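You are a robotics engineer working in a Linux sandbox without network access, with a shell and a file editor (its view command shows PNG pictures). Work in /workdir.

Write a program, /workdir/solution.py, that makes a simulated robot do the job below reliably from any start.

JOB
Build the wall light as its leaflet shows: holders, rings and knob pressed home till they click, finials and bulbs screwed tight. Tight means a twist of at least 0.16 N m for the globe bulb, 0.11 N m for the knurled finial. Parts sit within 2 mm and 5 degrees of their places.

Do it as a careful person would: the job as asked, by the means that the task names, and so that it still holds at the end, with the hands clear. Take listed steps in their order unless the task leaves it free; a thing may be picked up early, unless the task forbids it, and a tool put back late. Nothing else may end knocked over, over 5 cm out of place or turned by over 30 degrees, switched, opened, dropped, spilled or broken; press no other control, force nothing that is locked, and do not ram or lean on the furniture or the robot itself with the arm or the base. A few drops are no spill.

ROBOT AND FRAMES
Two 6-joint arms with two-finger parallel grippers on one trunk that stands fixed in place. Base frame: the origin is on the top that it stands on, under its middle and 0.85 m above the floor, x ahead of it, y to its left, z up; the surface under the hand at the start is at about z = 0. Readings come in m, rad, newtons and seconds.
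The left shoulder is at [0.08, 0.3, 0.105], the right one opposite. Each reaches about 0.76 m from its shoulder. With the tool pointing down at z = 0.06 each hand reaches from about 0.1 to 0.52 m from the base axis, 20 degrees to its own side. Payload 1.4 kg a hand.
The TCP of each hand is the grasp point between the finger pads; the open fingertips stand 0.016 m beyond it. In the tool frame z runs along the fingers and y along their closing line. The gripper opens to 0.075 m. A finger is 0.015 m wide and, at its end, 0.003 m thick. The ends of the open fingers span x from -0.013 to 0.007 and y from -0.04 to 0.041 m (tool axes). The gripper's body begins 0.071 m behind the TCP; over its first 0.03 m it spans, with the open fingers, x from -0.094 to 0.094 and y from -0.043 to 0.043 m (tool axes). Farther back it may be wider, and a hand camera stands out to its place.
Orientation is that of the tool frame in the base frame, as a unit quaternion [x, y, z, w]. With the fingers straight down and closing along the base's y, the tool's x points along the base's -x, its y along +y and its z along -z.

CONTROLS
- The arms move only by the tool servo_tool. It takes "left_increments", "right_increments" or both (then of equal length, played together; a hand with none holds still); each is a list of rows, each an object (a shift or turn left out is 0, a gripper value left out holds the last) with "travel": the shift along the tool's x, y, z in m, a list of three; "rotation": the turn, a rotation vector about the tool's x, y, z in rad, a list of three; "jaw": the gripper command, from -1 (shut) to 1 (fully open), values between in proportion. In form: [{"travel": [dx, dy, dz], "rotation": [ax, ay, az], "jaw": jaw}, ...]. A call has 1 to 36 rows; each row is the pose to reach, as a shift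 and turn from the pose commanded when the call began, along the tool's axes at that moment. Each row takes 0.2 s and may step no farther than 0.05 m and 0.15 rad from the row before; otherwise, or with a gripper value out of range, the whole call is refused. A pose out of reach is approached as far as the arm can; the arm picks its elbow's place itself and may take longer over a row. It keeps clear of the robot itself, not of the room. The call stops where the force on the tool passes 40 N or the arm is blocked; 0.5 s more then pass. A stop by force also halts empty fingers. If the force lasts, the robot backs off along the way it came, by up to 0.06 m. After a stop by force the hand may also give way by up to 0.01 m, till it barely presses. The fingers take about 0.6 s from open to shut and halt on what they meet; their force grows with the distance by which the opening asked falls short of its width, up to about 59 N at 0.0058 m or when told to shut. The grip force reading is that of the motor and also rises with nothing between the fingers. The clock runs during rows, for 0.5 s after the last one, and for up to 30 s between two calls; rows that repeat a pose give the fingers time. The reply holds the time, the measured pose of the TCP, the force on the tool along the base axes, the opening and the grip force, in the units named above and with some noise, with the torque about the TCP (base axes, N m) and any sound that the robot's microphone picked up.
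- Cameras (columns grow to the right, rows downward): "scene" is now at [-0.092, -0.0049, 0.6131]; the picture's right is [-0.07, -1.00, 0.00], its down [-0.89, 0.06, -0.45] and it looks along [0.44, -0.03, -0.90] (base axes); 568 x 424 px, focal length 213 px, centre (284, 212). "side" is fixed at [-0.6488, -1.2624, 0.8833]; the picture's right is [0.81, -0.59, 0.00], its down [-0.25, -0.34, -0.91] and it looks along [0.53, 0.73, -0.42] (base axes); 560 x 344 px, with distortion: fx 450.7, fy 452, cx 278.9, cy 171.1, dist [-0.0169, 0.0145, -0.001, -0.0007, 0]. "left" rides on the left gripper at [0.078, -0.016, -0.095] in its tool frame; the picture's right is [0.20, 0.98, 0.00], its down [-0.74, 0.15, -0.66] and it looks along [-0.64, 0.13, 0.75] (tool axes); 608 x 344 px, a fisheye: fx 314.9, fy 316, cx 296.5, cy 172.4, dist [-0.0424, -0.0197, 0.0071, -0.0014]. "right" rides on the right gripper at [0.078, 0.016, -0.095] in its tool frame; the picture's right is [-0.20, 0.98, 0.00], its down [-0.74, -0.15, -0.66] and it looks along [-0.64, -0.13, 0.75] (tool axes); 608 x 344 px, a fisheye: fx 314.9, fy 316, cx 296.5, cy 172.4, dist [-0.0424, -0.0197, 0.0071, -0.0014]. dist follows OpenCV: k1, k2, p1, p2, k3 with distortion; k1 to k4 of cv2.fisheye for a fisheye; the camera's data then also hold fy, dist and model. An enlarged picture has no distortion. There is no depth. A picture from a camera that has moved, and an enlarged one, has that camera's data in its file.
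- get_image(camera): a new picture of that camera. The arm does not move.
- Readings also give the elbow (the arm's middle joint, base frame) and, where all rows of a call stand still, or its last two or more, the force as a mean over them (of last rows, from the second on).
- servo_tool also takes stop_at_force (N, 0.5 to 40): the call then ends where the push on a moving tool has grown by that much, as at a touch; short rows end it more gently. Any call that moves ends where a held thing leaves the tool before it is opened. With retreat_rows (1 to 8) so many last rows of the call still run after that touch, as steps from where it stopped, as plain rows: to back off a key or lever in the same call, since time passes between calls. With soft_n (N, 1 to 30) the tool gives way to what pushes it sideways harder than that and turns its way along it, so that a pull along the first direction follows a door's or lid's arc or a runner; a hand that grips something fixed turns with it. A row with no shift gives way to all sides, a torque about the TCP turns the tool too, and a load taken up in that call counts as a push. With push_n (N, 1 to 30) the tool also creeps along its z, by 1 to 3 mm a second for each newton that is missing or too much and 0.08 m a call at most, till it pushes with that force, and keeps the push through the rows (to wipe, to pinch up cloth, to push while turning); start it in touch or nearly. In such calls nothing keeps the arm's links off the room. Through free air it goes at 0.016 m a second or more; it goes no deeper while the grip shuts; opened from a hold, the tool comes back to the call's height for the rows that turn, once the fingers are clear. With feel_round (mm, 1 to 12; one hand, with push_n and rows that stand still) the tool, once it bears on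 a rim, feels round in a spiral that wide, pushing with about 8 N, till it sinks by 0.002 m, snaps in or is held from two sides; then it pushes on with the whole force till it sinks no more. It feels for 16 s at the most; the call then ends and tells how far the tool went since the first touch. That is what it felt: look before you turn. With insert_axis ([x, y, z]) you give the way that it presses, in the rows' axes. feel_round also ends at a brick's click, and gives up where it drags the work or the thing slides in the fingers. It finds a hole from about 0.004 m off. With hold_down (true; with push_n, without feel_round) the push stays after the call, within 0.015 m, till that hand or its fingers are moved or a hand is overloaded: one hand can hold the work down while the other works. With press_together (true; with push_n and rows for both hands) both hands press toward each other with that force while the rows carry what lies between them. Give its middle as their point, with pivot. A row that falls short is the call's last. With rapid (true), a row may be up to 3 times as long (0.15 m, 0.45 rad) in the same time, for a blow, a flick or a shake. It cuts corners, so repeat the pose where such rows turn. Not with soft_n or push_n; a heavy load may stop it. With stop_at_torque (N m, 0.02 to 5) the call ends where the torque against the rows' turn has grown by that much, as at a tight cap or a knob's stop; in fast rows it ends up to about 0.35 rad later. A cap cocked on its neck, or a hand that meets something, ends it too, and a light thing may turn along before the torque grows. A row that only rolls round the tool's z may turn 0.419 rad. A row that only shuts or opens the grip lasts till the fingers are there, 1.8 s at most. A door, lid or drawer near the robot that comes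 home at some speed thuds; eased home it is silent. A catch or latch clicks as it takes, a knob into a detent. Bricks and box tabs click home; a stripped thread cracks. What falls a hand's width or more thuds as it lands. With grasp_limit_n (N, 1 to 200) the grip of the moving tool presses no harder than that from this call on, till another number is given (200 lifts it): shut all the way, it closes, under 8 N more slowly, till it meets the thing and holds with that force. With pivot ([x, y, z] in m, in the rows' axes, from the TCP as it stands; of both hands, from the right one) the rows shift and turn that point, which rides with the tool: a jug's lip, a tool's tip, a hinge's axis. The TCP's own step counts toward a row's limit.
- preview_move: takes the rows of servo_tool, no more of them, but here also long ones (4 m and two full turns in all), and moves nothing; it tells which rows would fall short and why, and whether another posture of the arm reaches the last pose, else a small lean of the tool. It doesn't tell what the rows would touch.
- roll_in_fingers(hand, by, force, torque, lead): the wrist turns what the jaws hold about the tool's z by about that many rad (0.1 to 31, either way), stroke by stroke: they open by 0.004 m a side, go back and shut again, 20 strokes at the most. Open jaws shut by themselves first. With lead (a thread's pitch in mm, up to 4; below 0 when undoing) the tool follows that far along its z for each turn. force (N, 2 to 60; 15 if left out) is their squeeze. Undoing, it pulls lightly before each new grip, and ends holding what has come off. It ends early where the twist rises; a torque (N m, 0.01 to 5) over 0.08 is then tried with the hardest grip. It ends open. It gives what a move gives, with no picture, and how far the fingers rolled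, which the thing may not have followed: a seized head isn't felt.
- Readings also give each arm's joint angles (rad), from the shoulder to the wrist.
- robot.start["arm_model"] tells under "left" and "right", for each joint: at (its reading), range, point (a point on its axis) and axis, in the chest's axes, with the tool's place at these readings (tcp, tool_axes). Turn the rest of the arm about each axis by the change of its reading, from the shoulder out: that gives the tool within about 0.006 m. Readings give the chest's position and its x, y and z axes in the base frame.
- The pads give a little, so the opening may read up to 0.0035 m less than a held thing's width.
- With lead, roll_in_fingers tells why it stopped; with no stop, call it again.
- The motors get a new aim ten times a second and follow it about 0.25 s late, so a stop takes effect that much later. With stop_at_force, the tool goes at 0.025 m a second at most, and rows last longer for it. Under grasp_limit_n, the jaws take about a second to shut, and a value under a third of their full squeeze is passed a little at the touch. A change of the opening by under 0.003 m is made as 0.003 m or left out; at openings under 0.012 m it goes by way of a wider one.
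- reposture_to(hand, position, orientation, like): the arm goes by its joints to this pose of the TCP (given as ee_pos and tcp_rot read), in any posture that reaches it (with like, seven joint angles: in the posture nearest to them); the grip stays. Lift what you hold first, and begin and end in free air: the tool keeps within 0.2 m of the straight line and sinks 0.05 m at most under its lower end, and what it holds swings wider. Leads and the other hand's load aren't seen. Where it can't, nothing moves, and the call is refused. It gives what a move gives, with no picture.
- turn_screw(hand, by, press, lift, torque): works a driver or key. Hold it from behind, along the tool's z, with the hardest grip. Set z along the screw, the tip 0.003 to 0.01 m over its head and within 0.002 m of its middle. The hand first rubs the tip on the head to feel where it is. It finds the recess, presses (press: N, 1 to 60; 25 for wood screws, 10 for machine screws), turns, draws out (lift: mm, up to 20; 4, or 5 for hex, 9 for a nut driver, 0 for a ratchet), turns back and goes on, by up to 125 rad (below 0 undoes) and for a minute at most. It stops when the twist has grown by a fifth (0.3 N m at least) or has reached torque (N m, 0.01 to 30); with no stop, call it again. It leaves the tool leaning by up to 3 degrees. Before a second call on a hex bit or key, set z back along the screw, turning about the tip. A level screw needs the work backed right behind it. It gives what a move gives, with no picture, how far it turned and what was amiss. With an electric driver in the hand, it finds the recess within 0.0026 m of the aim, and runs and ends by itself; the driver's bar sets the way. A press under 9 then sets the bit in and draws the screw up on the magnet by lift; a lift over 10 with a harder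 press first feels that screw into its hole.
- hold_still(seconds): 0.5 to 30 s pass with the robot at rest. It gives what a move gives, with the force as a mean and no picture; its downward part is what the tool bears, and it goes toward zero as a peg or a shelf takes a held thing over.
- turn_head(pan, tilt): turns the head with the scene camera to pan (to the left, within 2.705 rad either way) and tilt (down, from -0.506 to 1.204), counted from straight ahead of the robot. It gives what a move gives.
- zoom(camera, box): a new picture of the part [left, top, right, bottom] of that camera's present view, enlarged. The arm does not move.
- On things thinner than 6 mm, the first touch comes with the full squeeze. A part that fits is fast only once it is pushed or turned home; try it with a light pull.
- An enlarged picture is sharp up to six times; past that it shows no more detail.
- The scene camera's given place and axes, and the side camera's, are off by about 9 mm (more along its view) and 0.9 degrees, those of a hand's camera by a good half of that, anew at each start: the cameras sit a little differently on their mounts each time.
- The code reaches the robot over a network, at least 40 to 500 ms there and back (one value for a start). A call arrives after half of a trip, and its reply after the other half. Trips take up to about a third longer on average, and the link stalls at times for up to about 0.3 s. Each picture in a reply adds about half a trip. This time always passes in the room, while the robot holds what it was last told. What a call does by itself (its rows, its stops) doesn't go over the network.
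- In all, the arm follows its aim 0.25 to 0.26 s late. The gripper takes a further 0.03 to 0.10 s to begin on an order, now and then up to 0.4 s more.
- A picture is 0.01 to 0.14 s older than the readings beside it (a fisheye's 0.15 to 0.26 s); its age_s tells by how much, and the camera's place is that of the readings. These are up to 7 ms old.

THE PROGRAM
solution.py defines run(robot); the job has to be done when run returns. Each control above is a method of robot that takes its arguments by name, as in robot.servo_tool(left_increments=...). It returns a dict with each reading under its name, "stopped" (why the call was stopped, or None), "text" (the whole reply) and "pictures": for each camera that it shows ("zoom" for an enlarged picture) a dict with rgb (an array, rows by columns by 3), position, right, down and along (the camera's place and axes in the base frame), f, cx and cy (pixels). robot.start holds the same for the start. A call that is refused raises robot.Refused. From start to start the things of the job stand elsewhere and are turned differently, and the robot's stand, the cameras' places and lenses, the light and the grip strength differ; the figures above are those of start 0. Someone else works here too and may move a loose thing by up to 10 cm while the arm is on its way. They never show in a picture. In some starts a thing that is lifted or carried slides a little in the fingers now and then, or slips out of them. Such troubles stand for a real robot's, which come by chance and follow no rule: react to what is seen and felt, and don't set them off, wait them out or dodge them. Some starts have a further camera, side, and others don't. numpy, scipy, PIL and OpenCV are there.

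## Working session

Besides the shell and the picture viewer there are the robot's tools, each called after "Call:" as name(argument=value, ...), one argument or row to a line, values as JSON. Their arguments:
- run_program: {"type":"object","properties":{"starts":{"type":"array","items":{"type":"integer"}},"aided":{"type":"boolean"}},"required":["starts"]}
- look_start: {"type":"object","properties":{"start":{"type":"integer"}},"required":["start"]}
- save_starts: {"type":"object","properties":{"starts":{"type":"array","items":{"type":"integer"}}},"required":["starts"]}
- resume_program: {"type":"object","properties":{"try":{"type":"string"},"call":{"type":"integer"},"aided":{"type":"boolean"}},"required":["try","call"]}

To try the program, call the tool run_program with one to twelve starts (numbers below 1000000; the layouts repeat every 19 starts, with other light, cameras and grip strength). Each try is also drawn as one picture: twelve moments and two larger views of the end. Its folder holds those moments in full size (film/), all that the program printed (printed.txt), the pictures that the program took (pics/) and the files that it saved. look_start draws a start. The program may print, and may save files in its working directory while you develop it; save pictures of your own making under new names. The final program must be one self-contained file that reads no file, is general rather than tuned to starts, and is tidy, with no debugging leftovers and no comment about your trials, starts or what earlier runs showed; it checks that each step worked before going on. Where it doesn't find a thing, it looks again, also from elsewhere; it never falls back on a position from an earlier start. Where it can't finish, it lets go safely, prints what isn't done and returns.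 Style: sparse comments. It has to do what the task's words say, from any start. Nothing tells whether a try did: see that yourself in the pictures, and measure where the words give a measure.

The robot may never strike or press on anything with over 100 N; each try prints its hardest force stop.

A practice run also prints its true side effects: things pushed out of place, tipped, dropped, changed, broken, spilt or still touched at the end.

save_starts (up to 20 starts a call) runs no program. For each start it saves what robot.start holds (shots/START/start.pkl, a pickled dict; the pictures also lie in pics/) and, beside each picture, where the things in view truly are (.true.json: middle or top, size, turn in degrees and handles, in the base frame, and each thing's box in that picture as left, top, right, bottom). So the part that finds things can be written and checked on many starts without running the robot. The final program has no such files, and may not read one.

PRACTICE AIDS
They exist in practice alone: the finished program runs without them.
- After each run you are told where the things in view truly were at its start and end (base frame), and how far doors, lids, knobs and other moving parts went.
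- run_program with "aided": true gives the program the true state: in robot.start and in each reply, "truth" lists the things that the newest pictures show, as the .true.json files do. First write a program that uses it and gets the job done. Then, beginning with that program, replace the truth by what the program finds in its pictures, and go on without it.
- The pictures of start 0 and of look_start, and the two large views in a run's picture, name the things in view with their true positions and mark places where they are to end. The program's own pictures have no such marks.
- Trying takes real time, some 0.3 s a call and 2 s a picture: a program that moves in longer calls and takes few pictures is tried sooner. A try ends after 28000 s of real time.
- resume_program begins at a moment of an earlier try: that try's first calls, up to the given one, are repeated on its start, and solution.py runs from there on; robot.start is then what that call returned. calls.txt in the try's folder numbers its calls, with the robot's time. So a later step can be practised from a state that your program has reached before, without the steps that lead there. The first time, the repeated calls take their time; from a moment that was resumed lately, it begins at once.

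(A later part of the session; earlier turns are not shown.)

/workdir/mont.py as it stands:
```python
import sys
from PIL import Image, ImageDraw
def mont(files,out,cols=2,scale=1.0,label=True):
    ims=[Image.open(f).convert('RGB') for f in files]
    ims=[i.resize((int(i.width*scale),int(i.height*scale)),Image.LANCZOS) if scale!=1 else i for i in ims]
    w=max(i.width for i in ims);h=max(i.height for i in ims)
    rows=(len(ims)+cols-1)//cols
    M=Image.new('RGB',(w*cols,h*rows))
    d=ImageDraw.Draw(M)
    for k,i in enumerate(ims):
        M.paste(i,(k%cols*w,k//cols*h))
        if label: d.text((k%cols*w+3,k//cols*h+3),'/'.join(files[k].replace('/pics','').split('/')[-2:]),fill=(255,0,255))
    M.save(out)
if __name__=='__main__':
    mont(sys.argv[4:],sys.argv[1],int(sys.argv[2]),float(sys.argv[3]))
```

```bash
cd /workdir; d=$(ls -d runs/* | tail -1); cat $d/printed.txt; ls $d $d/pics
```

```text
<class '__main__.Robot'> ['Refused', 'start']
/workdir/runs/004_start0 2
still real 1.0 t 1.3 None [0.3978, 0.2938, 0.1137] [-179.3   -0.7  179.8] [0.5, -0.4, 1.2] 0.075 [] <class 'dict'>
time_s: 1.3
left_ee_pos: [0.3978, 0.2938, 0.1137]
left_tcp_rot: [0.002, 1.0, -0.006, -0.006]
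left_ft_force: [0.5, -0.4, 1.2]
left_mean force: [-0.28, 0.01, 0.11]
left_ft_torque: [0.03, -0.02, 0.0]
left_opening: 0.075
left_grip_force: 0.0
left_joint angles: [0.012, 0.442, 0.0, 1.332, 1.381, 1.559, 0.009]
left_elbow: [0.193, 0.2979, 0.344]
right_ee_pos: [0.3984, -0.2951, 0.1187]
right_tcp_rot: [0.0, 1.0, 0.004, -0.013]
right_ft_force: [0.2, -0.6, -1.0]
right_mean force: [0.0, -0.1, -0.16]
right_ft_torque: [-0.03, 0.01, 0.02]
right_opening: 0.075
right_grip_force: 0.0
right_joint angles: [0.009, 0.459, 0.0, 1.288, 1.421, 1.564, 0.01]
right_elbow: [0.1971, -0.2989, 0.3419]
left joints allow a turn about the tool's z of: [2.094, -2.094]
chest position: [0.0001, 0.0001, 0.1051]
chest axes: [[1.0, 0.0, 0.0], [0.0, 1.0, 0.0], [0.0, 0.0, 1.0]]
head pan, tilt: [-0.072, 1.11]
x+.1 real 1.7 t 3.0 None [0.2982, 0.2931, 0.1144] [-179.3   -1.3  179.9] [4.1, -1.1, 2.1] 0.075 [] <class 'dict'>
hold real 1.4 t 4.7 None [0.2979, 0.2931, 0.1144] [-179.3   -1.4  179.9] [2.6, -1.3, 0.8] 0.075 [] <class 'dict'>
y+1mm real 0.8 t 5.6 None [0.2978, 0.2936, 0.1145] [-179.3   -1.4  179.9] [1.9, -1.3, 0.5] 0.075 [] <class 'dict'>
y+1mm real 0.9 t 6.6 None [0.2981, 0.2944, 0.1143] [-179.3   -1.3  179.9] [3.9, -1.9, 1.5] 0.075 [] <class 'dict'>
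y+1mm real 0.9 t 7.5 None [0.2982, 0.2961, 0.1143] [-179.3   -1.3  180. ] [3.5, -0.7, 1.1] 0.075 [] <class 'dict'>
y+1mm real 0.9 t 8.4 None [0.2977, 0.2963, 0.1135] [-179.4   -1.4  180. ] [1.1, -1.1, 0.2] 0.075 [] <class 'dict'>
y+1mm real 0.7 t 9.3 None [0.2978, 0.2978, 0.1133] [-179.4   -1.3  180. ] [2.8, -1.3, 0.7] 0.075 [] <class 'dict'>
y+1mm real 0.9 t 10.3 None [0.2977, 0.2983, 0.1134] [-179.4   -1.3  180. ] [1.6, -1.6, 0.4] 0.075 [] <class 'dict'>
y-1mm real 0.8 t 11.2 None [0.2977, 0.2983, 0.1134] [-179.4   -1.3  180. ] [2.2, -0.4, 0.7] 0.075 [] <class 'dict'>
y-1mm real 0.9 t 12.2 None [0.2977, 0.298, 0.1134] [-179.3   -1.3  180. ] [3.0, 0.3, 0.6] 0.075 [] <class 'dict'>
y-1mm real 0.9 t 13.1 None [0.2978, 0.2972, 0.1135] [-179.3   -1.3  179.8] [2.3, 0.1, 0.4] 0.075 [] <class 'dict'>
y-1mm real 0.9 t 14.1 None [0.2978, 0.2969, 0.1135] [-179.3   -1.3  179.8] [2.8, -0.1, 1.4] 0.075 [] <class 'dict'>
y-1mm real 0.7 t 15.0 None [0.2976, 0.2966, 0.1133] [-179.3   -1.3  179.8] [2.7, 1.5, -0.1] 0.075 [] <class 'dict'>
y-1mm real 0.9 t 15.9 None [0.2976, 0.2961, 0.1133] [-179.3   -1.3  179.8] [3.8, -0.4, 1.0] 0.075 [] <class 'dict'>
0.2900369167327881 {'stopped': None, 'text': 'left hand would fall short: row 1 (row 1: joint 4 at its end (1 is at the shoulder); short by 0.239 m and 0.0 rad; no clear posture reaches the last pose from here)', 'left hand would fall short': 'row 1 (row 1: joint 4 at its end (1 is at the shoulder); short by 0.239 m and 0.0 rad; no clear posture reaches the last pose from here)', 'truth': [{'name': 'light backboard', 'centre': [0.351, -0.002, 0.027], 'size': [0.27, 0.1, 0.053], 'yaw': -78.0, 'tilt': 0, 'foot_top_z': [0.0, 0.053]}, {'name': 'rosette', 'centre': [0.328, 0.198, 0.011], 'size': [0.044, 0.044, 0.012], 'yaw': 145.0, 'tilt': 0, 'foot_top_z':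 [0.005, 0.017]}, {'name': 'amber shade', 'centre': [0.238, -0.224, 0.012], 'size': [0.058, 0.058, 0.014], 'yaw': -90.0, 'tilt': 0, 'foot_top_z': [0.005, 0.019]}, {'name': 'rosette', 'centre': [0.305, 0.297, 0.011], 'size': [0.044, 0.044, 0.012], 'yaw': 105.0, 'tilt': 0, 'foot_top_z': [0.005, 0.017]}, {'name': 'amber shade', 'centre': [0.238, -0.312, 0.012], 'size': [0.058, 0.058, 0.014], 'yaw': -90.0, 'tilt': 0, 'foot_top_z': [0.005, 0.019]}, {'name': 'rosette', 'centre': [0.236, 0.198, 0.011], 'size': [0.044, 0.044, 0.012], 'yaw': -114.0, 'tilt': 0, 'foot_top_z': [0.005, 0.017]}, {'name': 'amber shade', 'centre': [0.238, -0.4, 0.012], 'size': [0.058, 0.058, 0.014], 'yaw': -90.0, 'tilt': 0, 'foot_top_z': [0.005, 0.019]}, {'name': 'cover plate', 'centre': [0.408, 0.29, 0.013], 'size': [0.24, 0.056, 0.016], 'yaw': -90.0, 'tilt': 0, 'foot_top_z': [0.005, 0.021]}, {'name': 'lamp holder', 'centre': [0.09, 0.153, 0.013], 'size': [0.025, 0.025, 0.051], 'yaw': 66.0, 'tilt': 90, 'foot_top_z': [0.0, 0.025]}, {'name': 'shade ring', 'centre': [0.312, -0.231, 0.013], 'size': [0.034, 0.034, 0.016], 'yaw': -163.0, 'tilt': 0, 'foot_top_z': [0.005, 0.021]}, {'name': 'globe bulb', 'centre': [0.428, -0.226, 0.024], 'size': [0.048, 0.048, 0.074], 'yaw': 28.0, 'tilt': 71, 'foot_top_z': [-0.019, 0.068]}, {'name': 'lamp holder', 'centre': [0.158, 0.361, 0.013], 'size': [0.025, 0.025, 0.051], 'yaw': 125.0, 'tilt': 90, 'foot_top_z': [0.0, 0.025]}, {'name': 'shade ring', 'centre': [0.337, -0.3, 0.013], 'size': [0.034, 0.034, 0.016], 'yaw': -175.0, 'tilt': 0, 'foot_top_z': [0.005, 0.021]}, {'name': 'globe bulb', 'centre': [0.396, -0.308, 0.042], 'size': [0.048, 0.048, 0.074], 'yaw': -90.0, 'tilt': 0, 'foot_top_z': [0.005, 0.079]}, {'name': 'lamp holder', 'centre': [0.235, 0.318, 0.031], 'size': [0.025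, 0.025, 0.051], 'yaw': -90.0, 'tilt': 0, 'foot_top_z': [0.005, 0.056]}, {'name': 'shade ring', 'centre': [0.323, -0.409, 0.013], 'size': [0.034, 0.034, 0.016], 'yaw': 26.0, 'tilt': 0, 'foot_top_z': [0.005, 0.021]}], 'pictures': {}}
repost real 1.2 t 17.6 None [0.3291, 0.0493, 0.1427] [-179.1    0.3  179.8] [-6.0, 4.4, -4.5] 0.075 [] <class 'dict'>
time_s: 17.6
left_ee_pos: [0.3291, 0.0493, 0.1427]
left_tcp_rot: [0.002, 1.0, -0.008, 0.003]
left_ft_force: [-6.0, 4.4, -4.5]
left_ft_torque: [-0.06, -0.03, -0.09]
left_opening: 0.075
left_grip_force: 0.1
left_joint angles: [0.672, 0.517, 0.0, 1.1, 1.511, 1.562, 0.668]
left_elbow: [0.178, 0.206, 0.3352]
right_ee_pos: [0.3983, -0.2953, 0.1186]
right_tcp_rot: [0.0, 1.0, 0.004, -0.013]
right_ft_force: [-1.2, 0.6, 1.0]
right_ft_torque: [-0.02, 0.02, -0.01]
right_opening: 0.075
right_grip_force: 0.0
right_joint angles: [0.009, 0.459, 0.0, 1.288, 1.421, 1.564, 0.01]
right_elbow: [0.1971, -0.2989, 0.3419]
chest position: [0.0001, 0.0001, 0.1051]
chest axes: [[1.0, -0.0001, 0.0], [0.0001, 1.0, 0.0], [0.0, 0.0, 1.0]]
head pan, tilt: [-0.072, 1.11]
Traceback (most recent call last):
  File "solution.py", line 17, in run
    t=time.time(); r=robot.get_image(camera='left'); show('img',r,t); print([(x['name'],x['centre']) for x in r['truth']])
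                                                     ~~~~^^^^^^^^^^^
  File "solution.py", line 4, in show
    print(tag,'real %.1f'%(time.time()-t0),'t',r['time_s'],r['stopped'],r['left_ee_pos'],np.round(Rot.from_quat(r['left_tcp_rot']).as_euler('xyz',degrees=True),1),r['left_ft_force'],r['left_opening'],list(r.get('pictures',{})),type(r.get('pictures')))
                                               ~^^^^^^^^^^
KeyError: 'time_s'
runs/004_start0:
calls.txt
film
film.png
pics
printed.txt
solution.py

runs/004_start0/pics:
000_left.json
000_left.png
000_right.json
000_right.png
000_scene.json
000_scene.png
000_side.json
000_side.png
021_left.json
021_left.png
```

```bash
cd /workdir; cat > solution.py <<'E'
import numpy as np, time, pickle
from scipy.spatial.transform import Rotation as Rot
L=open('log.txt','w')
def P(*a): print(*a,file=L,flush=True)
def run(robot):
    def T(name,**k):
        t=time.time()
        try: r=getattr(robot,name)(**k)
        except robot.Refused as e:
            P(name,'refused',e); return
        P(name,k if name!='servo_tool' else '','real %.1f'%(time.time()-t),r['stopped'],r.get('left_ee_pos'),r.get('left_joint angles'),[ (n,{a:(np.round(b,4).tolist() if a not in('rgb','model') else (b.shape if a=='rgb' else b)) for a,b in p.items()}) for n,p in r['pictures'].items()], [x['name'] for x in r['truth'] if x['name'] not in ('rosette','amber shade','shade ring','globe bulb','lamp holder')])
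        return r
    T('reposture_to',hand='left',position=[0.33,0.05,0.14],orientation=[0,1,0,0])
    T('get_image',camera='left')
    T('zoom',camera='left',box=[200,0,500,170])
    T('zoom',camera='left',box=[250,50,351,107])
    T('turn_head',pan=0.1,tilt=0.9)
    T('zoom',camera='scene',box=[220,100,380,220])
    T('zoom',camera='side',box=[230,90,330,190])
    T('servo_tool',left_increments=[{'jaw':-1}]*3)
    T('zoom',camera='left',box=[150,50,450,220])
    T('servo_tool',left_increments=[{'rotation':[0,0,0.3*i],'jaw':1} for i in range(1,4)])
    T('zoom',camera='scene',box=[220,100,380,220])
    T('servo_tool',left_increments=[{'rotation':[0,0,-0.3*i],'jaw':1} for i in range(1,9)])
    T('zoom',camera='scene',box=[220,100,380,220])
    T('get_image',camera='left')
    T('reposture_to',hand='left',position=[0.33,0.3,0.12],orientation=[0,1,0,0])
    T('get_image',camera='left')
    T('zoom',camera='left',box=[350,0,550,113])
E
```

```text
(no output)
```

Call:
run_program(
  starts=[0],
  aided=true,
)

```text
start 0: the program ran to its end; ended at 13 s after 17 calls; force stops 0; side effects: none; picture: runs/005_start0/film.png
truly, at the start (base frame, m): light backboard middle [0.351, -0.002, 0.027], turned -78.0 degrees; rosette middle [0.328, 0.198, 0.011], turned 145.0 degrees; amber shade middle [0.238, -0.224, 0.012], turned -90.0 degrees; rosette middle [0.305, 0.297, 0.011], turned 105.0 degrees; amber shade middle [0.238, -0.312, 0.012], turned -90.0 degrees; rosette middle [0.236, 0.198, 0.011], turned -114.0 degrees; amber shade middle [0.238, -0.4, 0.012], turned -90.0 degrees; cover plate middle [0.408, 0.29, 0.013], turned -90.0 degrees; lamp holder middle [0.09, 0.153, 0.013], turned 66.0 degrees; shade ring middle [0.312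, -0.231, 0.013], turned -163.0 degrees; globe bulb middle [0.428, -0.226, 0.024], turned 28.0 degrees; lamp holder middle [0.158, 0.361, 0.013], turned 125.0 degrees; shade ring middle [0.337, -0.3, 0.013], turned -175.0 degrees; globe bulb middle [0.396, -0.308, 0.042], turned -90.0 degrees; lamp holder middle [0.235, 0.318, 0.031], turned -90.0 degrees; shade ring middle [0.323, -0.409, 0.013], turned 26.0 degrees
truly, at the end (base frame, m): light backboard middle [0.351, -0.002, 0.027], turned -78.0 degrees; rosette middle [0.328, 0.198, 0.011], turned 145.0 degrees; amber shade middle [0.238, -0.224, 0.012], turned -90.0 degrees; rosette middle [0.305, 0.297, 0.011], turned 105.0 degrees; amber shade middle [0.238, -0.312, 0.012], turned -90.0 degrees; rosette middle [0.236, 0.198, 0.011], turned -114.0 degrees; amber shade middle [0.238, -0.4, 0.012], turned -90.0 degrees; cover plate middle [0.408, 0.29, 0.013], turned -90.0 degrees; lamp holder middle [0.09, 0.153, 0.013], turned 66.0 degrees; shade ring middle [0.312, -0.231, 0.013], turned -163.0 degrees; globe bulb middle [0.428, -0.226, 0.024], turned 28.0 degrees; lamp holder middle [0.158, 0.361, 0.013], turned 125.0 degrees; shade ring middle [0.337, -0.3, 0.013], turned -175.0 degrees; globe bulb middle [0.396, -0.308, 0.042], turned -90.0 degrees; lamp holder middle [0.235, 0.318, 0.031], turned -90.0 degrees; shade ring middle [0.323, -0.409, 0.013], turned 26.0 degrees
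```

```bash
cd /workdir; d=$(ls -d runs/* | tail -1); cat $d/log.txt; python3 mont.py tmp/a.png 3 1 $(ls $d/pics/*.png | grep -v 000_)
```

```text
reposture_to {'hand': 'left', 'position': [0.33, 0.05, 0.14], 'orientation': [0, 1, 0, 0]} real 1.4 None [0.3284, 0.0479, 0.1418] [0.675, 0.52, 0.0, 1.1, 1.51, 1.56, 0.668] [] ['light backboard', 'cover plate']
get_image {'camera': 'left'} real 1.0 None None None [('left', {'position': [0.2491, 0.0342, 0.2369], 'right': [-0.1941, 0.9808, -0.0166], 'down': [0.7384, 0.1572, 0.6558], 'along': [0.6459, 0.1151, -0.7548], 'f': 314.9, 'cx': 296.5, 'cy': 172.4, 'fy': 316.0, 'dist': [-0.0424, -0.0197, 0.0071, -0.0014], 'model': 'fisheye', 'age_s': 0.215, 'rgb': (344, 608, 3)})] ['light backboard', 'cover plate']
zoom {'camera': 'left', 'box': [200, 0, 500, 170]} real 1.1 None None None [('zoom', {'position': [0.249, 0.0342, 0.2369], 'right': [-0.1939, 0.9809, -0.0167], 'down': [0.7384, 0.1571, 0.6558], 'along': [0.6459, 0.1148, -0.7548], 'f': 470.1, 'cx': 170.8, 'cy': 490.1, 'age_s': 0.2, 'rgb': (608, 608, 3)})] ['light backboard', 'cover plate']
zoom {'camera': 'left', 'box': [250, 50, 351, 107]} real 1.0 None None None [('zoom', {'position': [0.249, 0.0342, 0.2369], 'right': [-0.1939, 0.9808, -0.0167], 'down': [0.7384, 0.1571, 0.6558], 'along': [0.6459, 0.1148, -0.7548], 'f': 1767.4, 'cx': 279.4, 'cy': 857.7, 'age_s': 0.205, 'rgb': (608, 608, 3)})] ['light backboard', 'cover plate']
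turn_head {'pan': 0.1, 'tilt': 0.9} real 1.2 None [0.3283, 0.0476, 0.1419] [0.675, 0.52, 0.0, 1.1, 1.51, 1.56, 0.667] [] ['light backboard', 'cover plate']
zoom {'camera': 'scene', 'box': [220, 100, 380, 220]} real 0.7 None None None [('zoom', {'position': [-0.077, 0.0082, 0.6289], 'right': [0.099, -0.9951, 0.0], 'down': [-0.7803, -0.0776, -0.6206], 'along': [0.6175, 0.0614, -0.7841], 'f': 752.5, 'cx': 227.5, 'cy': 395.7, 'age_s': 0.114, 'rgb': (424, 568, 3)})] ['light backboard', 'cover plate']
zoom {'camera': 'side', 'box': [230, 90, 330, 190]} real 0.8 None None None [('zoom', {'position': [-0.6488, -1.2624, 0.8833], 'right': [0.81, -0.5864, 0.0], 'down': [-0.2465, -0.3405, -0.9074], 'along': [0.5321, 0.735, -0.4203], 'f': 1553.3, 'cx': 276.1, 'cy': 278.5, 'age_s': 0.096, 'rgb': (344, 560, 3)})] ['light backboard', 'cover plate']
servo_tool  real 1.7 None [0.3295, 0.0475, 0.1414] [0.675, 0.524, 0.0, 1.094, 1.51, 1.566, 0.667] [] ['light backboard', 'cover plate']
zoom {'camera': 'left', 'box': [150, 50, 450, 220]} real 1.1 None None None [('zoom', {'position': [0.2501, 0.0338, 0.2363], 'right': [-0.1936, 0.981, -0.0149], 'down': [0.7354, 0.1551, 0.6596], 'along': [0.6495, 0.1167, -0.7514], 'f': 541.8, 'cx': 295.1, 'cy': 382.6, 'age_s': 0.226, 'rgb': (608, 608, 3)})] ['light backboard', 'cover plate']
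servo_tool  real 1.5 None [0.3331, 0.0481, 0.1401] [0.759, 0.564, 0.0, 1.033, 1.513, 1.569, -0.131] [] ['light backboard', 'cover plate']
zoom {'camera': 'scene', 'box': [220, 100, 380, 220]} real 0.6 None None None [('zoom', {'position': [-0.077, 0.0082, 0.6289], 'right': [0.099, -0.9951, 0.0], 'down': [-0.7803, -0.0776, -0.6206], 'along': [0.6175, 0.0614, -0.7841], 'f': 752.5, 'cx': 227.5, 'cy': 395.7, 'age_s': 0.092, 'rgb': (424, 568, 3)})] ['light backboard', 'cover plate']
servo_tool  real 2.3 None [0.3304, 0.0502, 0.1368] [0.639, 0.3, 0.0, 1.431, 1.424, 1.571, 2.046] [] ['light backboard', 'cover plate']
zoom {'camera': 'scene', 'box': [220, 100, 380, 220]} real 0.6 None None None [('zoom', {'position': [-0.077, 0.0083, 0.6289], 'right': [0.099, -0.9951, 0.0], 'down': [-0.7803, -0.0776, -0.6206], 'along': [0.6175, 0.0614, -0.7841], 'f': 752.5, 'cx': 227.5, 'cy': 395.7, 'age_s': 0.098, 'rgb': (424, 568, 3)})] ['light backboard', 'cover plate']
get_image {'camera': 'left'} real 1.1 None None None [('left', {'position': [0.3346, -0.0305, 0.2309], 'right': [-0.9991, -0.0411, 0.0118], 'down': [-0.0229, 0.7484, 0.6629], 'along': [-0.036, 0.662, -0.7487], 'f': 314.9, 'cx': 296.5, 'cy': 172.4, 'fy': 316.0, 'dist': [-0.0424, -0.0197, 0.0071, -0.0014], 'model': 'fisheye', 'age_s': 0.221, 'rgb': (344, 608, 3)})] ['light backboard', 'cover plate']
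reposture_to {'hand': 'left', 'position': [0.33, 0.3, 0.12], 'orientation': [0, 1, 0, 0]} real 1.7 None [0.3312, 0.3003, 0.1184] [0.002, 0.176, 0.0, 1.662, 1.316, 1.576, 0.009] [] ['light backboard', 'cover plate']
get_image {'camera': 'left'} real 1.0 None None None [('left', {'position': [0.2538, 0.2839, 0.2147], 'right': [-0.2022, 0.9793, 0.0078], 'down': [0.7471, 0.149, 0.6478], 'along': [0.6332, 0.1368, -0.7618], 'f': 314.9, 'cx': 296.5, 'cy': 172.4, 'fy': 316.0, 'dist': [-0.0424, -0.0197, 0.0071, -0.0014], 'model': 'fisheye', 'age_s': 0.207, 'rgb': (344, 608, 3)})] ['light backboard', 'cover plate']
zoom {'camera': 'left', 'box': [350, 0, 550, 113]} real 1.1 None None None [('zoom', {'position': [0.2534, 0.284, 0.2142], 'right': [-0.2028, 0.9792, 0.0076], 'down': [0.7476, 0.1498, 0.6471], 'along': [0.6325, 0.137, -0.7624], 'f': 497.2, 'cx': -86.8, 'cy': 587.0, 'age_s': 0.226, 'rgb': (608, 608, 3)})] ['light backboard', 'cover plate']
```

View /workdir/tmp/a.png

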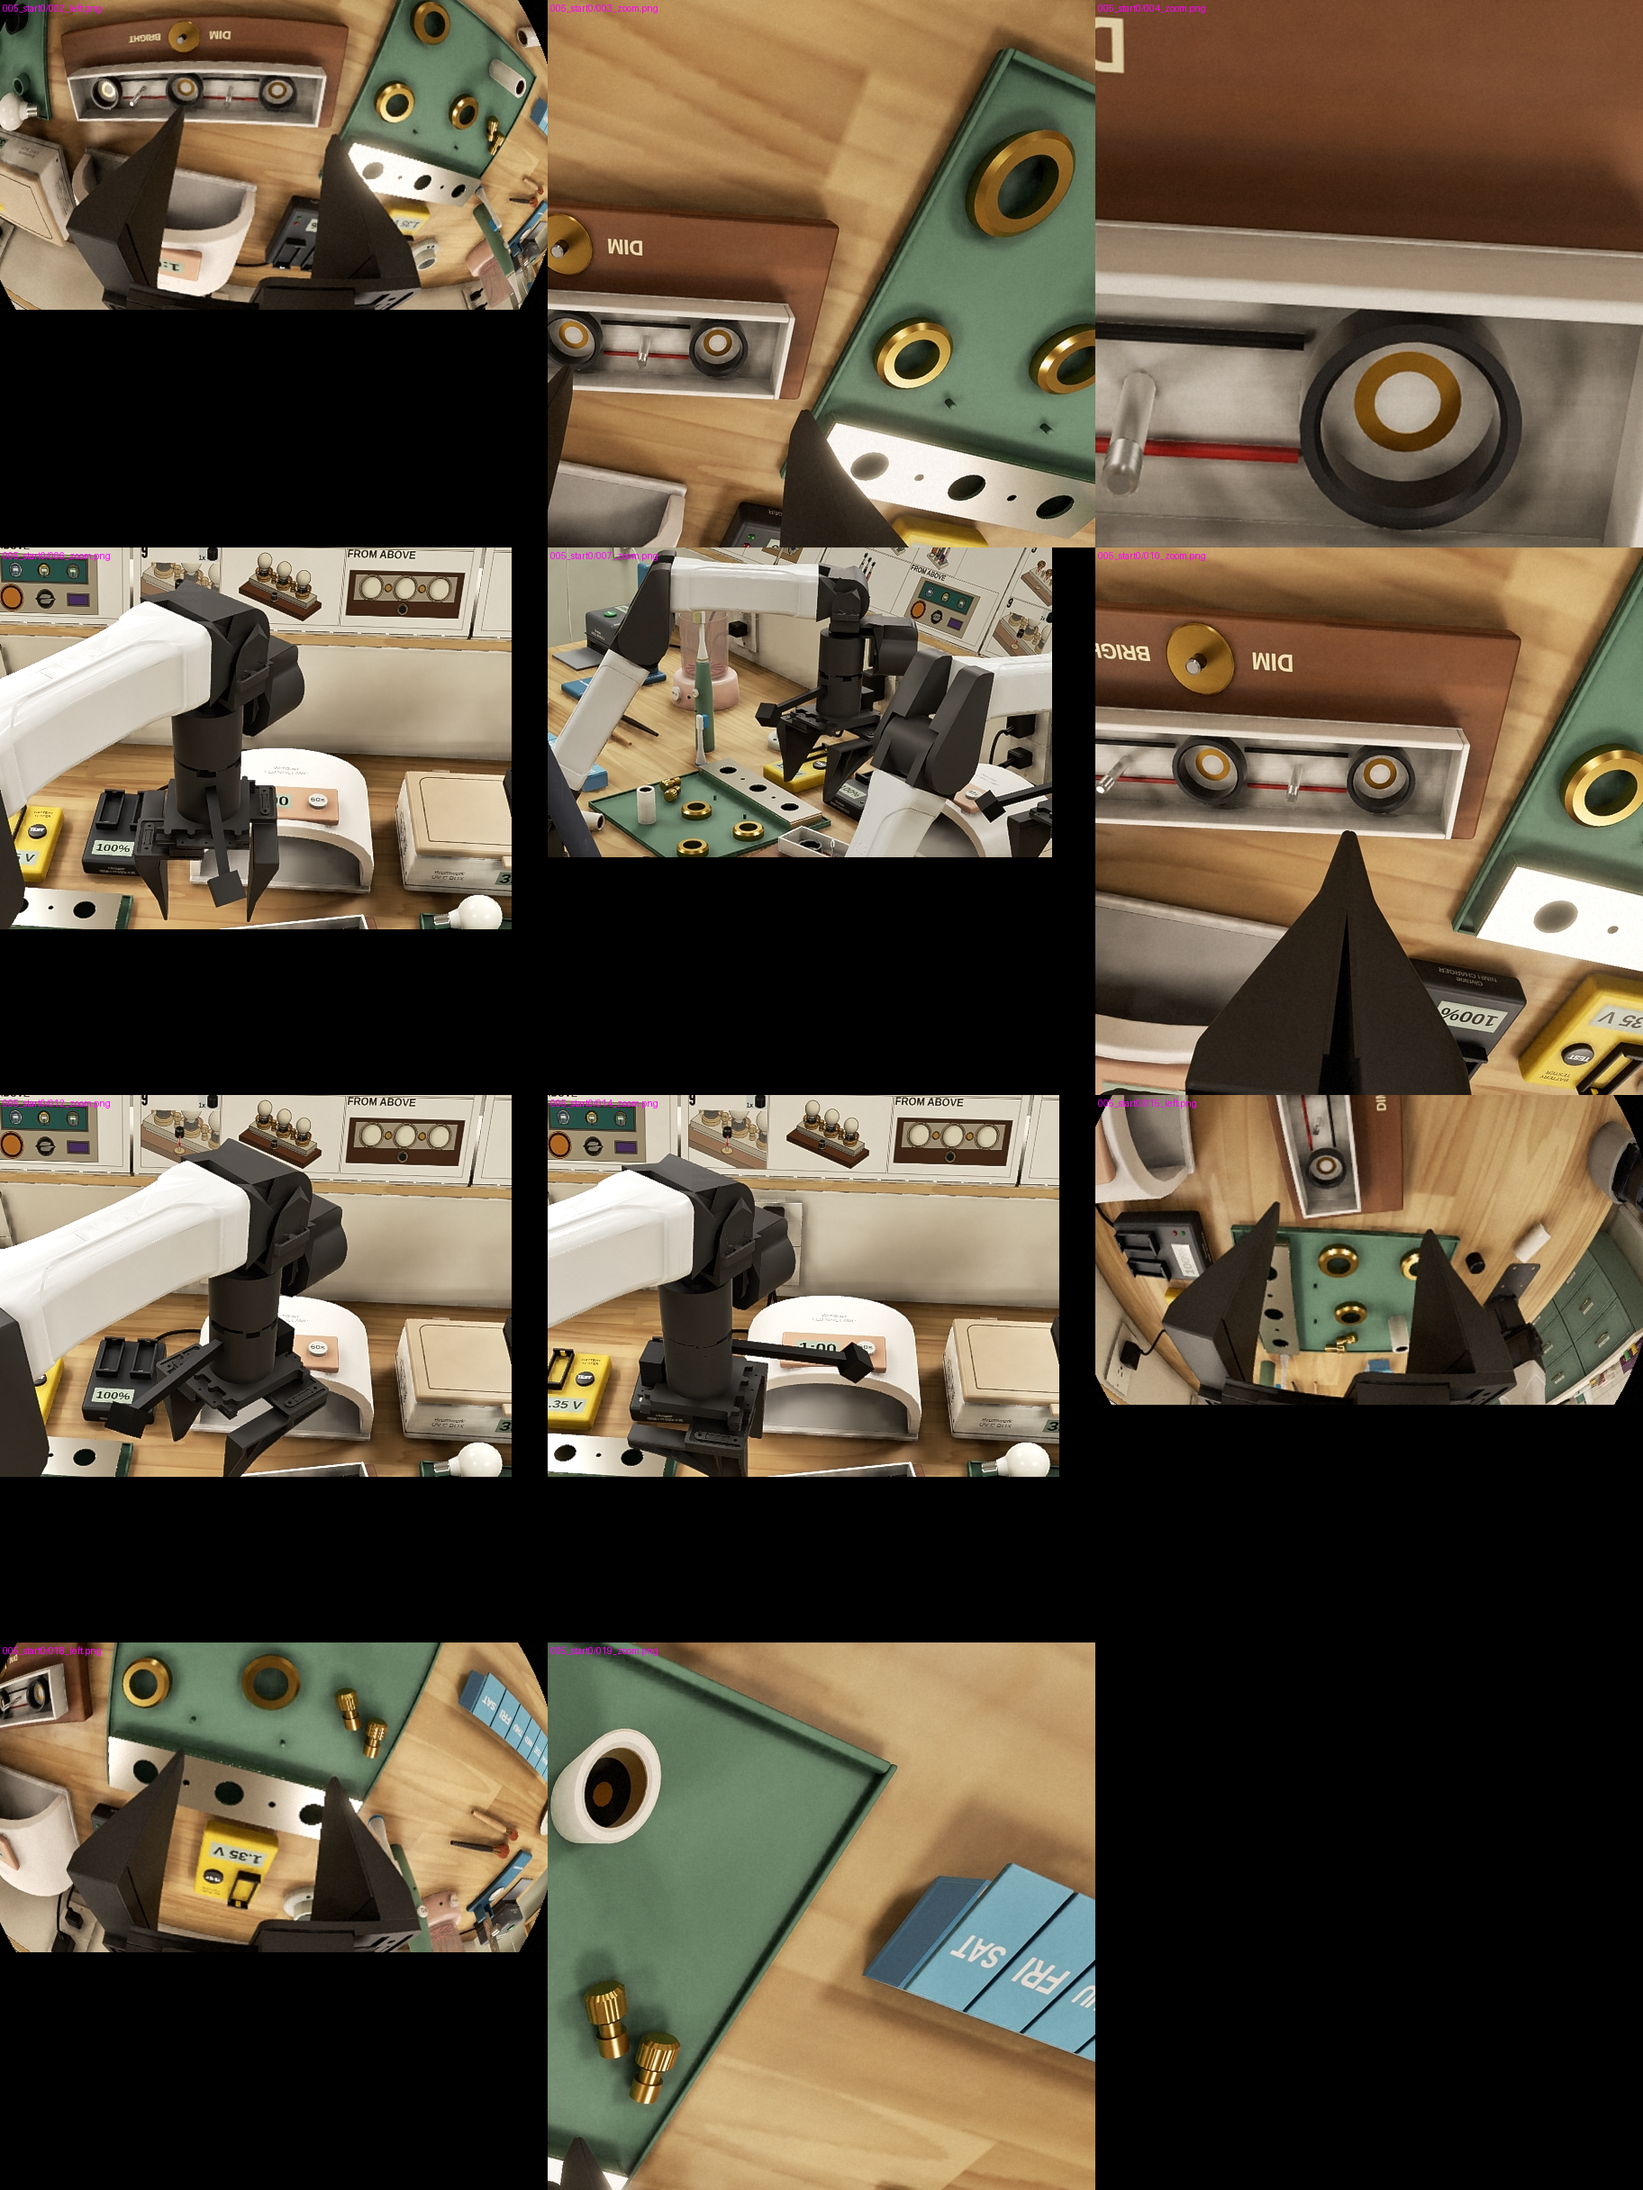

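```bash
cd /workdir
mkdir -p src; cat > src/a_geom.py <<'E'
"""Builds the three-lamp wall light of the leaflet with a two-armed robot."""
import math
import cv2
import numpy as np
from scipy.spatial.transform import Rotation

EX, EY, EZ = np.eye(3)
RAD = math.pi / 180


# ---------------------------------------------------------------- geometry

def vec(*v):
    return np.array(v, float)


def norm(v):
    return math.sqrt(float(np.dot(v, v)))


def unit(v):
    return np.asarray(v, float) / (norm(v) + 1e-12)


def cross(a, b):
    return np.array([a[1] * b[2] - a[2] * b[1], a[2] * b[0] - a[0] * b[2], a[0] * b[1] - a[1] * b[0]])


def rot(v):
    return cv2.Rodrigues(np.asarray(v, float))[0]


def rotvec(R):
    return Rotation.from_matrix(R[:3, :3]).as_rotvec()


def pose(R=None, p=None):
    T = np.eye(4)
    if R is not None:
        T[:3, :3] = R
    if p is not None:
        T[:3, 3] = p
    return T


def shift(x=0.0, y=0.0, z=0.0):
    return pose(p=(x, y, z))


def spin(angle):
    return pose(rot(EZ * angle))


def inv(T):
    return pose(T[:3, :3].T, -T[:3, :3].T @ T[:3, 3])


def apply(T, points):
    return np.asarray(points) @ T[:3, :3].T + T[:3, 3]


def twist(v):
    return pose(rot(v[3:]), v[:3])


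def untwist(T):
    return np.r_[T[:3, 3], rotvec(T)]


def between(a, b):
    """The shortest rotation that takes direction a to direction b."""
    axis = cross(a, b)
    return rot(unit(axis) * math.atan2(norm(axis), np.dot(a, b)))


def angle_of(a, b):
    return math.atan2(norm(cross(a, b)), np.dot(a, b))


def wrap(angle, period=2 * math.pi):
    return (angle + period / 2) % period - period / 2


def heading(angle):
    return vec(math.cos(angle), math.sin(angle), 0)


def along_axis(axis, p):
    """A frame at p whose z is the given axis."""
    axis = unit(axis)
    x = unit(cross(EY if abs(axis[1]) < 0.9 else EX, axis))
    return pose(np.c_[x, cross(axis, x), axis], p)


def blend(A, B, s):
    return pose(A[:3, :3] @ rot(s * rotvec(A[:3, :3].T @ B[:3, :3])), A[:3, 3] + s * (B[:3, 3] - A[:3, 3]))


# -------------------------------------------------------------- kinematics

class Chain:
    """One arm: waist, three pitch joints, a sideways wrist joint and the roll."""
    UPPER, FORE, FORE_RISE, WRIST, TOOL, CRANK, OFFSET = 0.264, 0.245, 0.06, 0.074, 0.1663, 0.044, 0.02

    def __init__(self, model, chest):
        used = [0, 1, 3, 4, 5, 6]
        self.base = vec(*model['point'][0][:2], model['point'][1][2]) + chest
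        self.side = -model['axis'][0][2]
        self.low, self.high = np.array(model['range'])[used].T
        self.used = used

    def frames(self, q):
        """Shoulder, elbow, the two wrist points and the tool's pose."""
        out, lateral = heading(-self.side * q[0]), heading(math.pi / 2 - self.side * q[0])
        link = lambda a: out * math.sin(a) + EZ * math.cos(a)
        shoulder = self.base + out * self.OFFSET
        elbow = shoulder + self.UPPER * link(q[1])
        wrist = elbow + self.FORE * link(q[1] + q[2]) + self.FORE_RISE * link(q[1] + q[2] - math.pi / 2)
        pitch = q[1] + q[2] + q[3]
        centre = wrist + self.WRIST * link(pitch)
        swing, roll = self.side * (q[4] - math.pi / 2), -self.side * q[5]
        z = link(pitch) * math.cos(swing) + lateral * math.sin(swing)
        x0 = link(pitch + math.pi / 2)
        x = x0 * math.cos(roll) + cross(z, x0) * math.sin(roll)
        return shoulder, elbow, wrist, centre, pose(np.c_[x, cross(z, x), z], centre + self.TOOL * z + self.CRANK * x)

    def fk(self, q):
        return self.frames(q)[4]

    def ik(self, T):
        x, z = T[:3, 0], T[:3, 2]
        w = T[:3, 3] - self.TOOL * z - self.CRANK * x - self.base
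        azimuth = math.atan2(w[1], w[0])
        out, lateral = heading(azimuth), heading(azimuth + math.pi / 2)
        swing = math.asin(max(-1, min(1, z @ lateral)))
        pitch = math.atan2(z @ out, z[2]) % (2 * math.pi)
        r = math.hypot(w[0], w[1]) - self.OFFSET - self.WRIST * math.sin(pitch)
        h = w[2] - self.WRIST * math.cos(pitch)
        fore, reach = math.hypot(self.FORE, self.FORE_RISE), math.hypot(r, h)
        c = (reach ** 2 - self.UPPER ** 2 - fore ** 2) / (2 * self.UPPER * fore)
        if abs(c) > 1:
            return None
        bend = math.acos(c)
        q1 = math.atan2(r, h) - math.atan2(fore * math.sin(bend), self.UPPER + fore * c)
        q2 = bend + math.atan2(self.FORE_RISE, self.FORE)
        x0 = out * math.cos(pitch) - EZ * math.sin(pitch)
        roll = math.atan2(x @ cross(z, x0), x @ x0)
        return vec(-self.side * azimuth, q1, q2, pitch - q1 - q2, self.side * swing + math.pi / 2, -self.side * roll)

    def margin(self, q):
        return -1.0 if q is None else min((q - self.low).min(), (self.high - q).min())


def tool_pose(p, yaw, lean=0.0):
    """Fingers down, the camera looking along yaw; lean tips the fingers that way."""
    return pose(rot(EZ * yaw) @ rot(EY * (math.pi - lean)), p)
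E
cat > t_kin.py <<'E'
exec(open('src/a_geom.py').read())
import pickle
for s in (0,9):
  st=pickle.load(open(f'shots/{s}/start.pkl','rb'))
  for h in('left','right'):
    c=Chain(st['arm_model'][h],vec(*st['chest position']))
    q=np.array(st['arm_model'][h]['at'])[c.used]
    T=pose(Rotation.from_quat(st[h+'_tcp_rot']).as_matrix(),st[h+'_ee_pos'])
    print(h,np.round(untwist(inv(T)@c.fk(q)),4),np.round(c.ik(T)-q,4))
c=Chain(st['arm_model']['left'],vec(*st['chest position']))
for q,p in (([0.759, 0.564, 1.033, 1.513, 1.569, -0.131],[0.3331, 0.0481, 0.1401]),([0.639, 0.3, 1.431, 1.424, 1.571, 2.046],[0.3304, 0.0502, 0.1368])):
    print(c.fk(np.array(q))[:3,3]-p)
for lean in (0,10,20,30):
  for z in (0.02,0.06,0.1,0.14,0.18):
    out=[]
    for yaw in (0,60,90):
        rs=[r for r in np.arange(0.02,0.7,0.005) if c.margin(c.ik(tool_pose(vec(0.06+r,0.3,z),yaw*RAD,lean*RAD)))>0.03]
        out.append('%.3f-%.3f'%(min(rs),max(rs)) if rs else '-')
    print(lean,z,out)
E
python3 t_kin.py
```

```text
left [-0.0001 -0.0001  0.0001 -0.0004  0.0007 -0.0013] [-0.0003 -0.001   0.0007 -0.0004 -0.0004 -0.0016]
right [-0.0002  0.0001 -0.0002  0.0006 -0.0001  0.0005] [-0.0004 -0.0007  0.0016 -0.0008 -0.0006 -0.0009]
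left [0.0001 0.     0.     0.0019 0.001  0.0009] [ 0.0005 -0.0017  0.0016 -0.002   0.0006  0.0014]
right [ 0.0001  0.0003 -0.0001 -0.0002  0.0013  0.0007] [-0.0005 -0.001   0.0014 -0.0017  0.0002 -0.0012]
[1.57818660e-04 2.16604227e-04 4.78882424e-06]
[2.59674193e-04 2.83706056e-05 2.03921467e-06]
0 0.02 ['0.020-0.460', '0.020-0.480', '0.020-0.505']
0 0.06 ['0.020-0.440', '0.020-0.460', '0.030-0.480']
0 0.1 ['0.045-0.405', '0.060-0.425', '0.075-0.445']
0 0.14 ['0.100-0.350', '0.115-0.370', '0.135-0.390']
0 0.18 ['-', '-', '-']
10 0.02 ['0.020-0.505', '0.020-0.505', '0.020-0.505']
10 0.06 ['0.020-0.490', '0.030-0.490', '0.050-0.480']
10 0.1 ['0.045-0.470', '0.060-0.460', '0.085-0.445']
10 0.14 ['0.075-0.435', '0.105-0.415', '0.145-0.385']
10 0.18 ['0.135-0.375', '0.185-0.335', '-']
20 0.02 ['0.020-0.550', '0.035-0.530', '0.045-0.500']
20 0.06 ['0.025-0.535', '0.050-0.515', '0.070-0.475']
20 0.1 ['0.040-0.515', '0.075-0.490', '0.105-0.440']
20 0.14 ['0.065-0.495', '0.110-0.455', '0.170-0.375']
20 0.18 ['0.100-0.460', '0.165-0.395', '-']
30 0.02 ['0.060-0.595', '0.055-0.550', '0.110-0.495']
30 0.06 ['0.050-0.580', '0.075-0.535', '0.110-0.470']
30 0.1 ['0.050-0.565', '0.095-0.515', '0.135-0.425']
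30 0.14 ['0.055-0.540', '0.125-0.490', '0.215-0.345']
30 0.18 ['0.075-0.515', '0.170-0.445', '-']
```

```bash
cd /workdir; cat > dev_base.py <<'E'
# early experiment helpers (appended after src/a_geom.py)
import pickle, time
LOG=open('log.txt','w')
def P(*a): print(*a,file=LOG,flush=True)
np.set_printoptions(precision=4,suppress=True,linewidth=200)
def cam_pose(p): 
    R=np.c_[p['right'],p['down'],p['along']]; u,_,v=np.linalg.svd(R)
    return pose(u@v,p['position'])
def fish(p,d):
    r=math.hypot(d[0],d[1]); th=math.atan2(r,d[2]); k=p['dist']
    s=th*(1+k[0]*th**2+k[1]*th**4+k[2]*th**6+k[3]*th**8)/max(r,1e-9)
    return p['f']*s*d[0]+p['cx'],p['fy']*s*d[1]+p['cy']
class Arm:
    def __init__(s,robot,name):
        s.robot,s.name=robot,name
        st=robot.start
        s.chain=Chain(st['arm_model'][name],vec(*st['chest position']))
        s.take(st); s.cmd=s.read.copy(); s.lens=st['pictures'][name]
        s.eye=inv(s.read)@cam_pose(s.lens)
    def take(s,r):
        s.r=r
        s.q=np.array(r[s.name+'_joint angles'])[s.chain.used]
        s.read=pose(Rotation.from_quat(r[s.name+'_tcp_rot']).as_matrix(),r[s.name+'_ee_pos'])
    def play(s,poses,jaw=None,**k):
        for i in range(0,len(poses),36):
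            rows=[]
            for T in poses[i:i+36]:
                v=untwist(inv(s.cmd)@T); row={'travel':v[:3].tolist(),'rotation':v[3:].tolist()}
                if jaw is not None: row['jaw']=jaw
                rows.append(row)
            r=s.robot.servo_tool(**{s.name+'_increments':rows},**k)
            s.take(r); s.cmd=poses[min(i+35,len(poses)-1)].copy()
            if r['stopped']:
                P('STOP',r['stopped']); s.cmd=s.read.copy(); break
        return r
    def line(s,T,step=0.03,**k):
        v=untwist(inv(s.cmd)@T); n=max(1,math.ceil(max(norm(v[:3])/step,norm(v[3:])/0.14)))
        return s.play([blend(s.cmd,T,(i+1)/n) for i in range(n)],**k)
    def go(s,T,**k):
        q0,q1=s.chain.ik(s.cmd),s.chain.ik(T)
        assert s.chain.margin(q1)>0,(q1,T)
        fine=[s.chain.fk(q0+(q1-q0)*t) for t in np.linspace(0,1,200)]
        out=[];last=s.cmd
        for i,F in enumerate(fine):
            v=untwist(inv(last)@F)
            if norm(v[:3])>0.035 or norm(v[3:])>0.12 or i==199: out.append(F); last=F
        return s.play(out,**k)
    def zoom(s,point,half,tag=''):
        C=s.read@s.eye; d=apply(inv(C),point); u,v=fish(s.lens,d)
        h=half/norm(d)*315
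        u=min(max(u,3),605); v=min(max(v,2),342)
        hu=min(h,u,608-u); hv=min(h*0.7,v,344-v)
        return snap(s.robot,s.name,[u-hu,v-hv,u+hu,v+hv],tag,s)
REC=[]
def snap(robot,cam,box,tag='',arm=None):
    r=robot.zoom(camera=cam,box=[int(round(b)) for b in box]) if box else robot.get_image(camera=cam)
    p=dict(list(r['pictures'].values())[0]); p.update(cam=cam,tag=tag,box=box,truth=r.get('truth'))
    if arm: p.update(q=arm.q,read=arm.read,cmd=arm.cmd,opening=arm.r[arm.name+'_opening'],r={k:v for k,v in arm.r.items() if k not in('truth','text','pictures')})
    REC.append(p); pickle.dump(p,open('rec%03d.pkl'%(len(REC)-1),'wb'))
    return p
def truth(robot,name): return [t for t in robot.start['truth'] if t['name']==name]
E
cat > exp.py <<'E'
def run(robot):
    L,R=Arm(robot,'left'),Arm(robot,'right')
    b=truth(robot,'light backboard')[0]; c=vec(*b['centre'])
    rng=np.random.default_rng(1)
    for A in (L,R):
        home=A.cmd.copy(); n=0
        snap(robot,A.name,None,'open',A)
        for tries in range(3000):
            yaw=rng.uniform(-math.pi,math.pi); lean=rng.uniform(-15,35)*RAD
            T=tool_pose(c*vec(1,1,0)+heading(yaw)*rng.uniform(0.0,0.09)+vec(*rng.uniform(-0.04,0.04,2),rng.uniform(0.10,0.17)),yaw,lean)@pose(rot(EX*rng.uniform(-15,15)*RAD))
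            if A.chain.margin(A.chain.ik(T))<0.05: continue
            d=apply(inv(T@A.eye),c); u,v=fish(A.lens,d)
            if not(200<u<400 and 30<v<110): continue
            if T[0,3]>0.42: continue
            A.go(T); A.take(robot.hold_still(seconds=0.5))
            A.zoom(c,0.14,'board')
            n+=1
            if n>=(24 if A is L else 10): break
        A.go(home)
        for j in (1,0.3,-0.3,-1):
            A.play([A.cmd]*2,jaw=j); snap(robot,A.name,[170,60,420,260],'fingers',A)
        A.play([A.cmd]*2,jaw=1)
E
cat src/a_geom.py dev_base.py exp.py > solution.py
```

```text
(no output)
```

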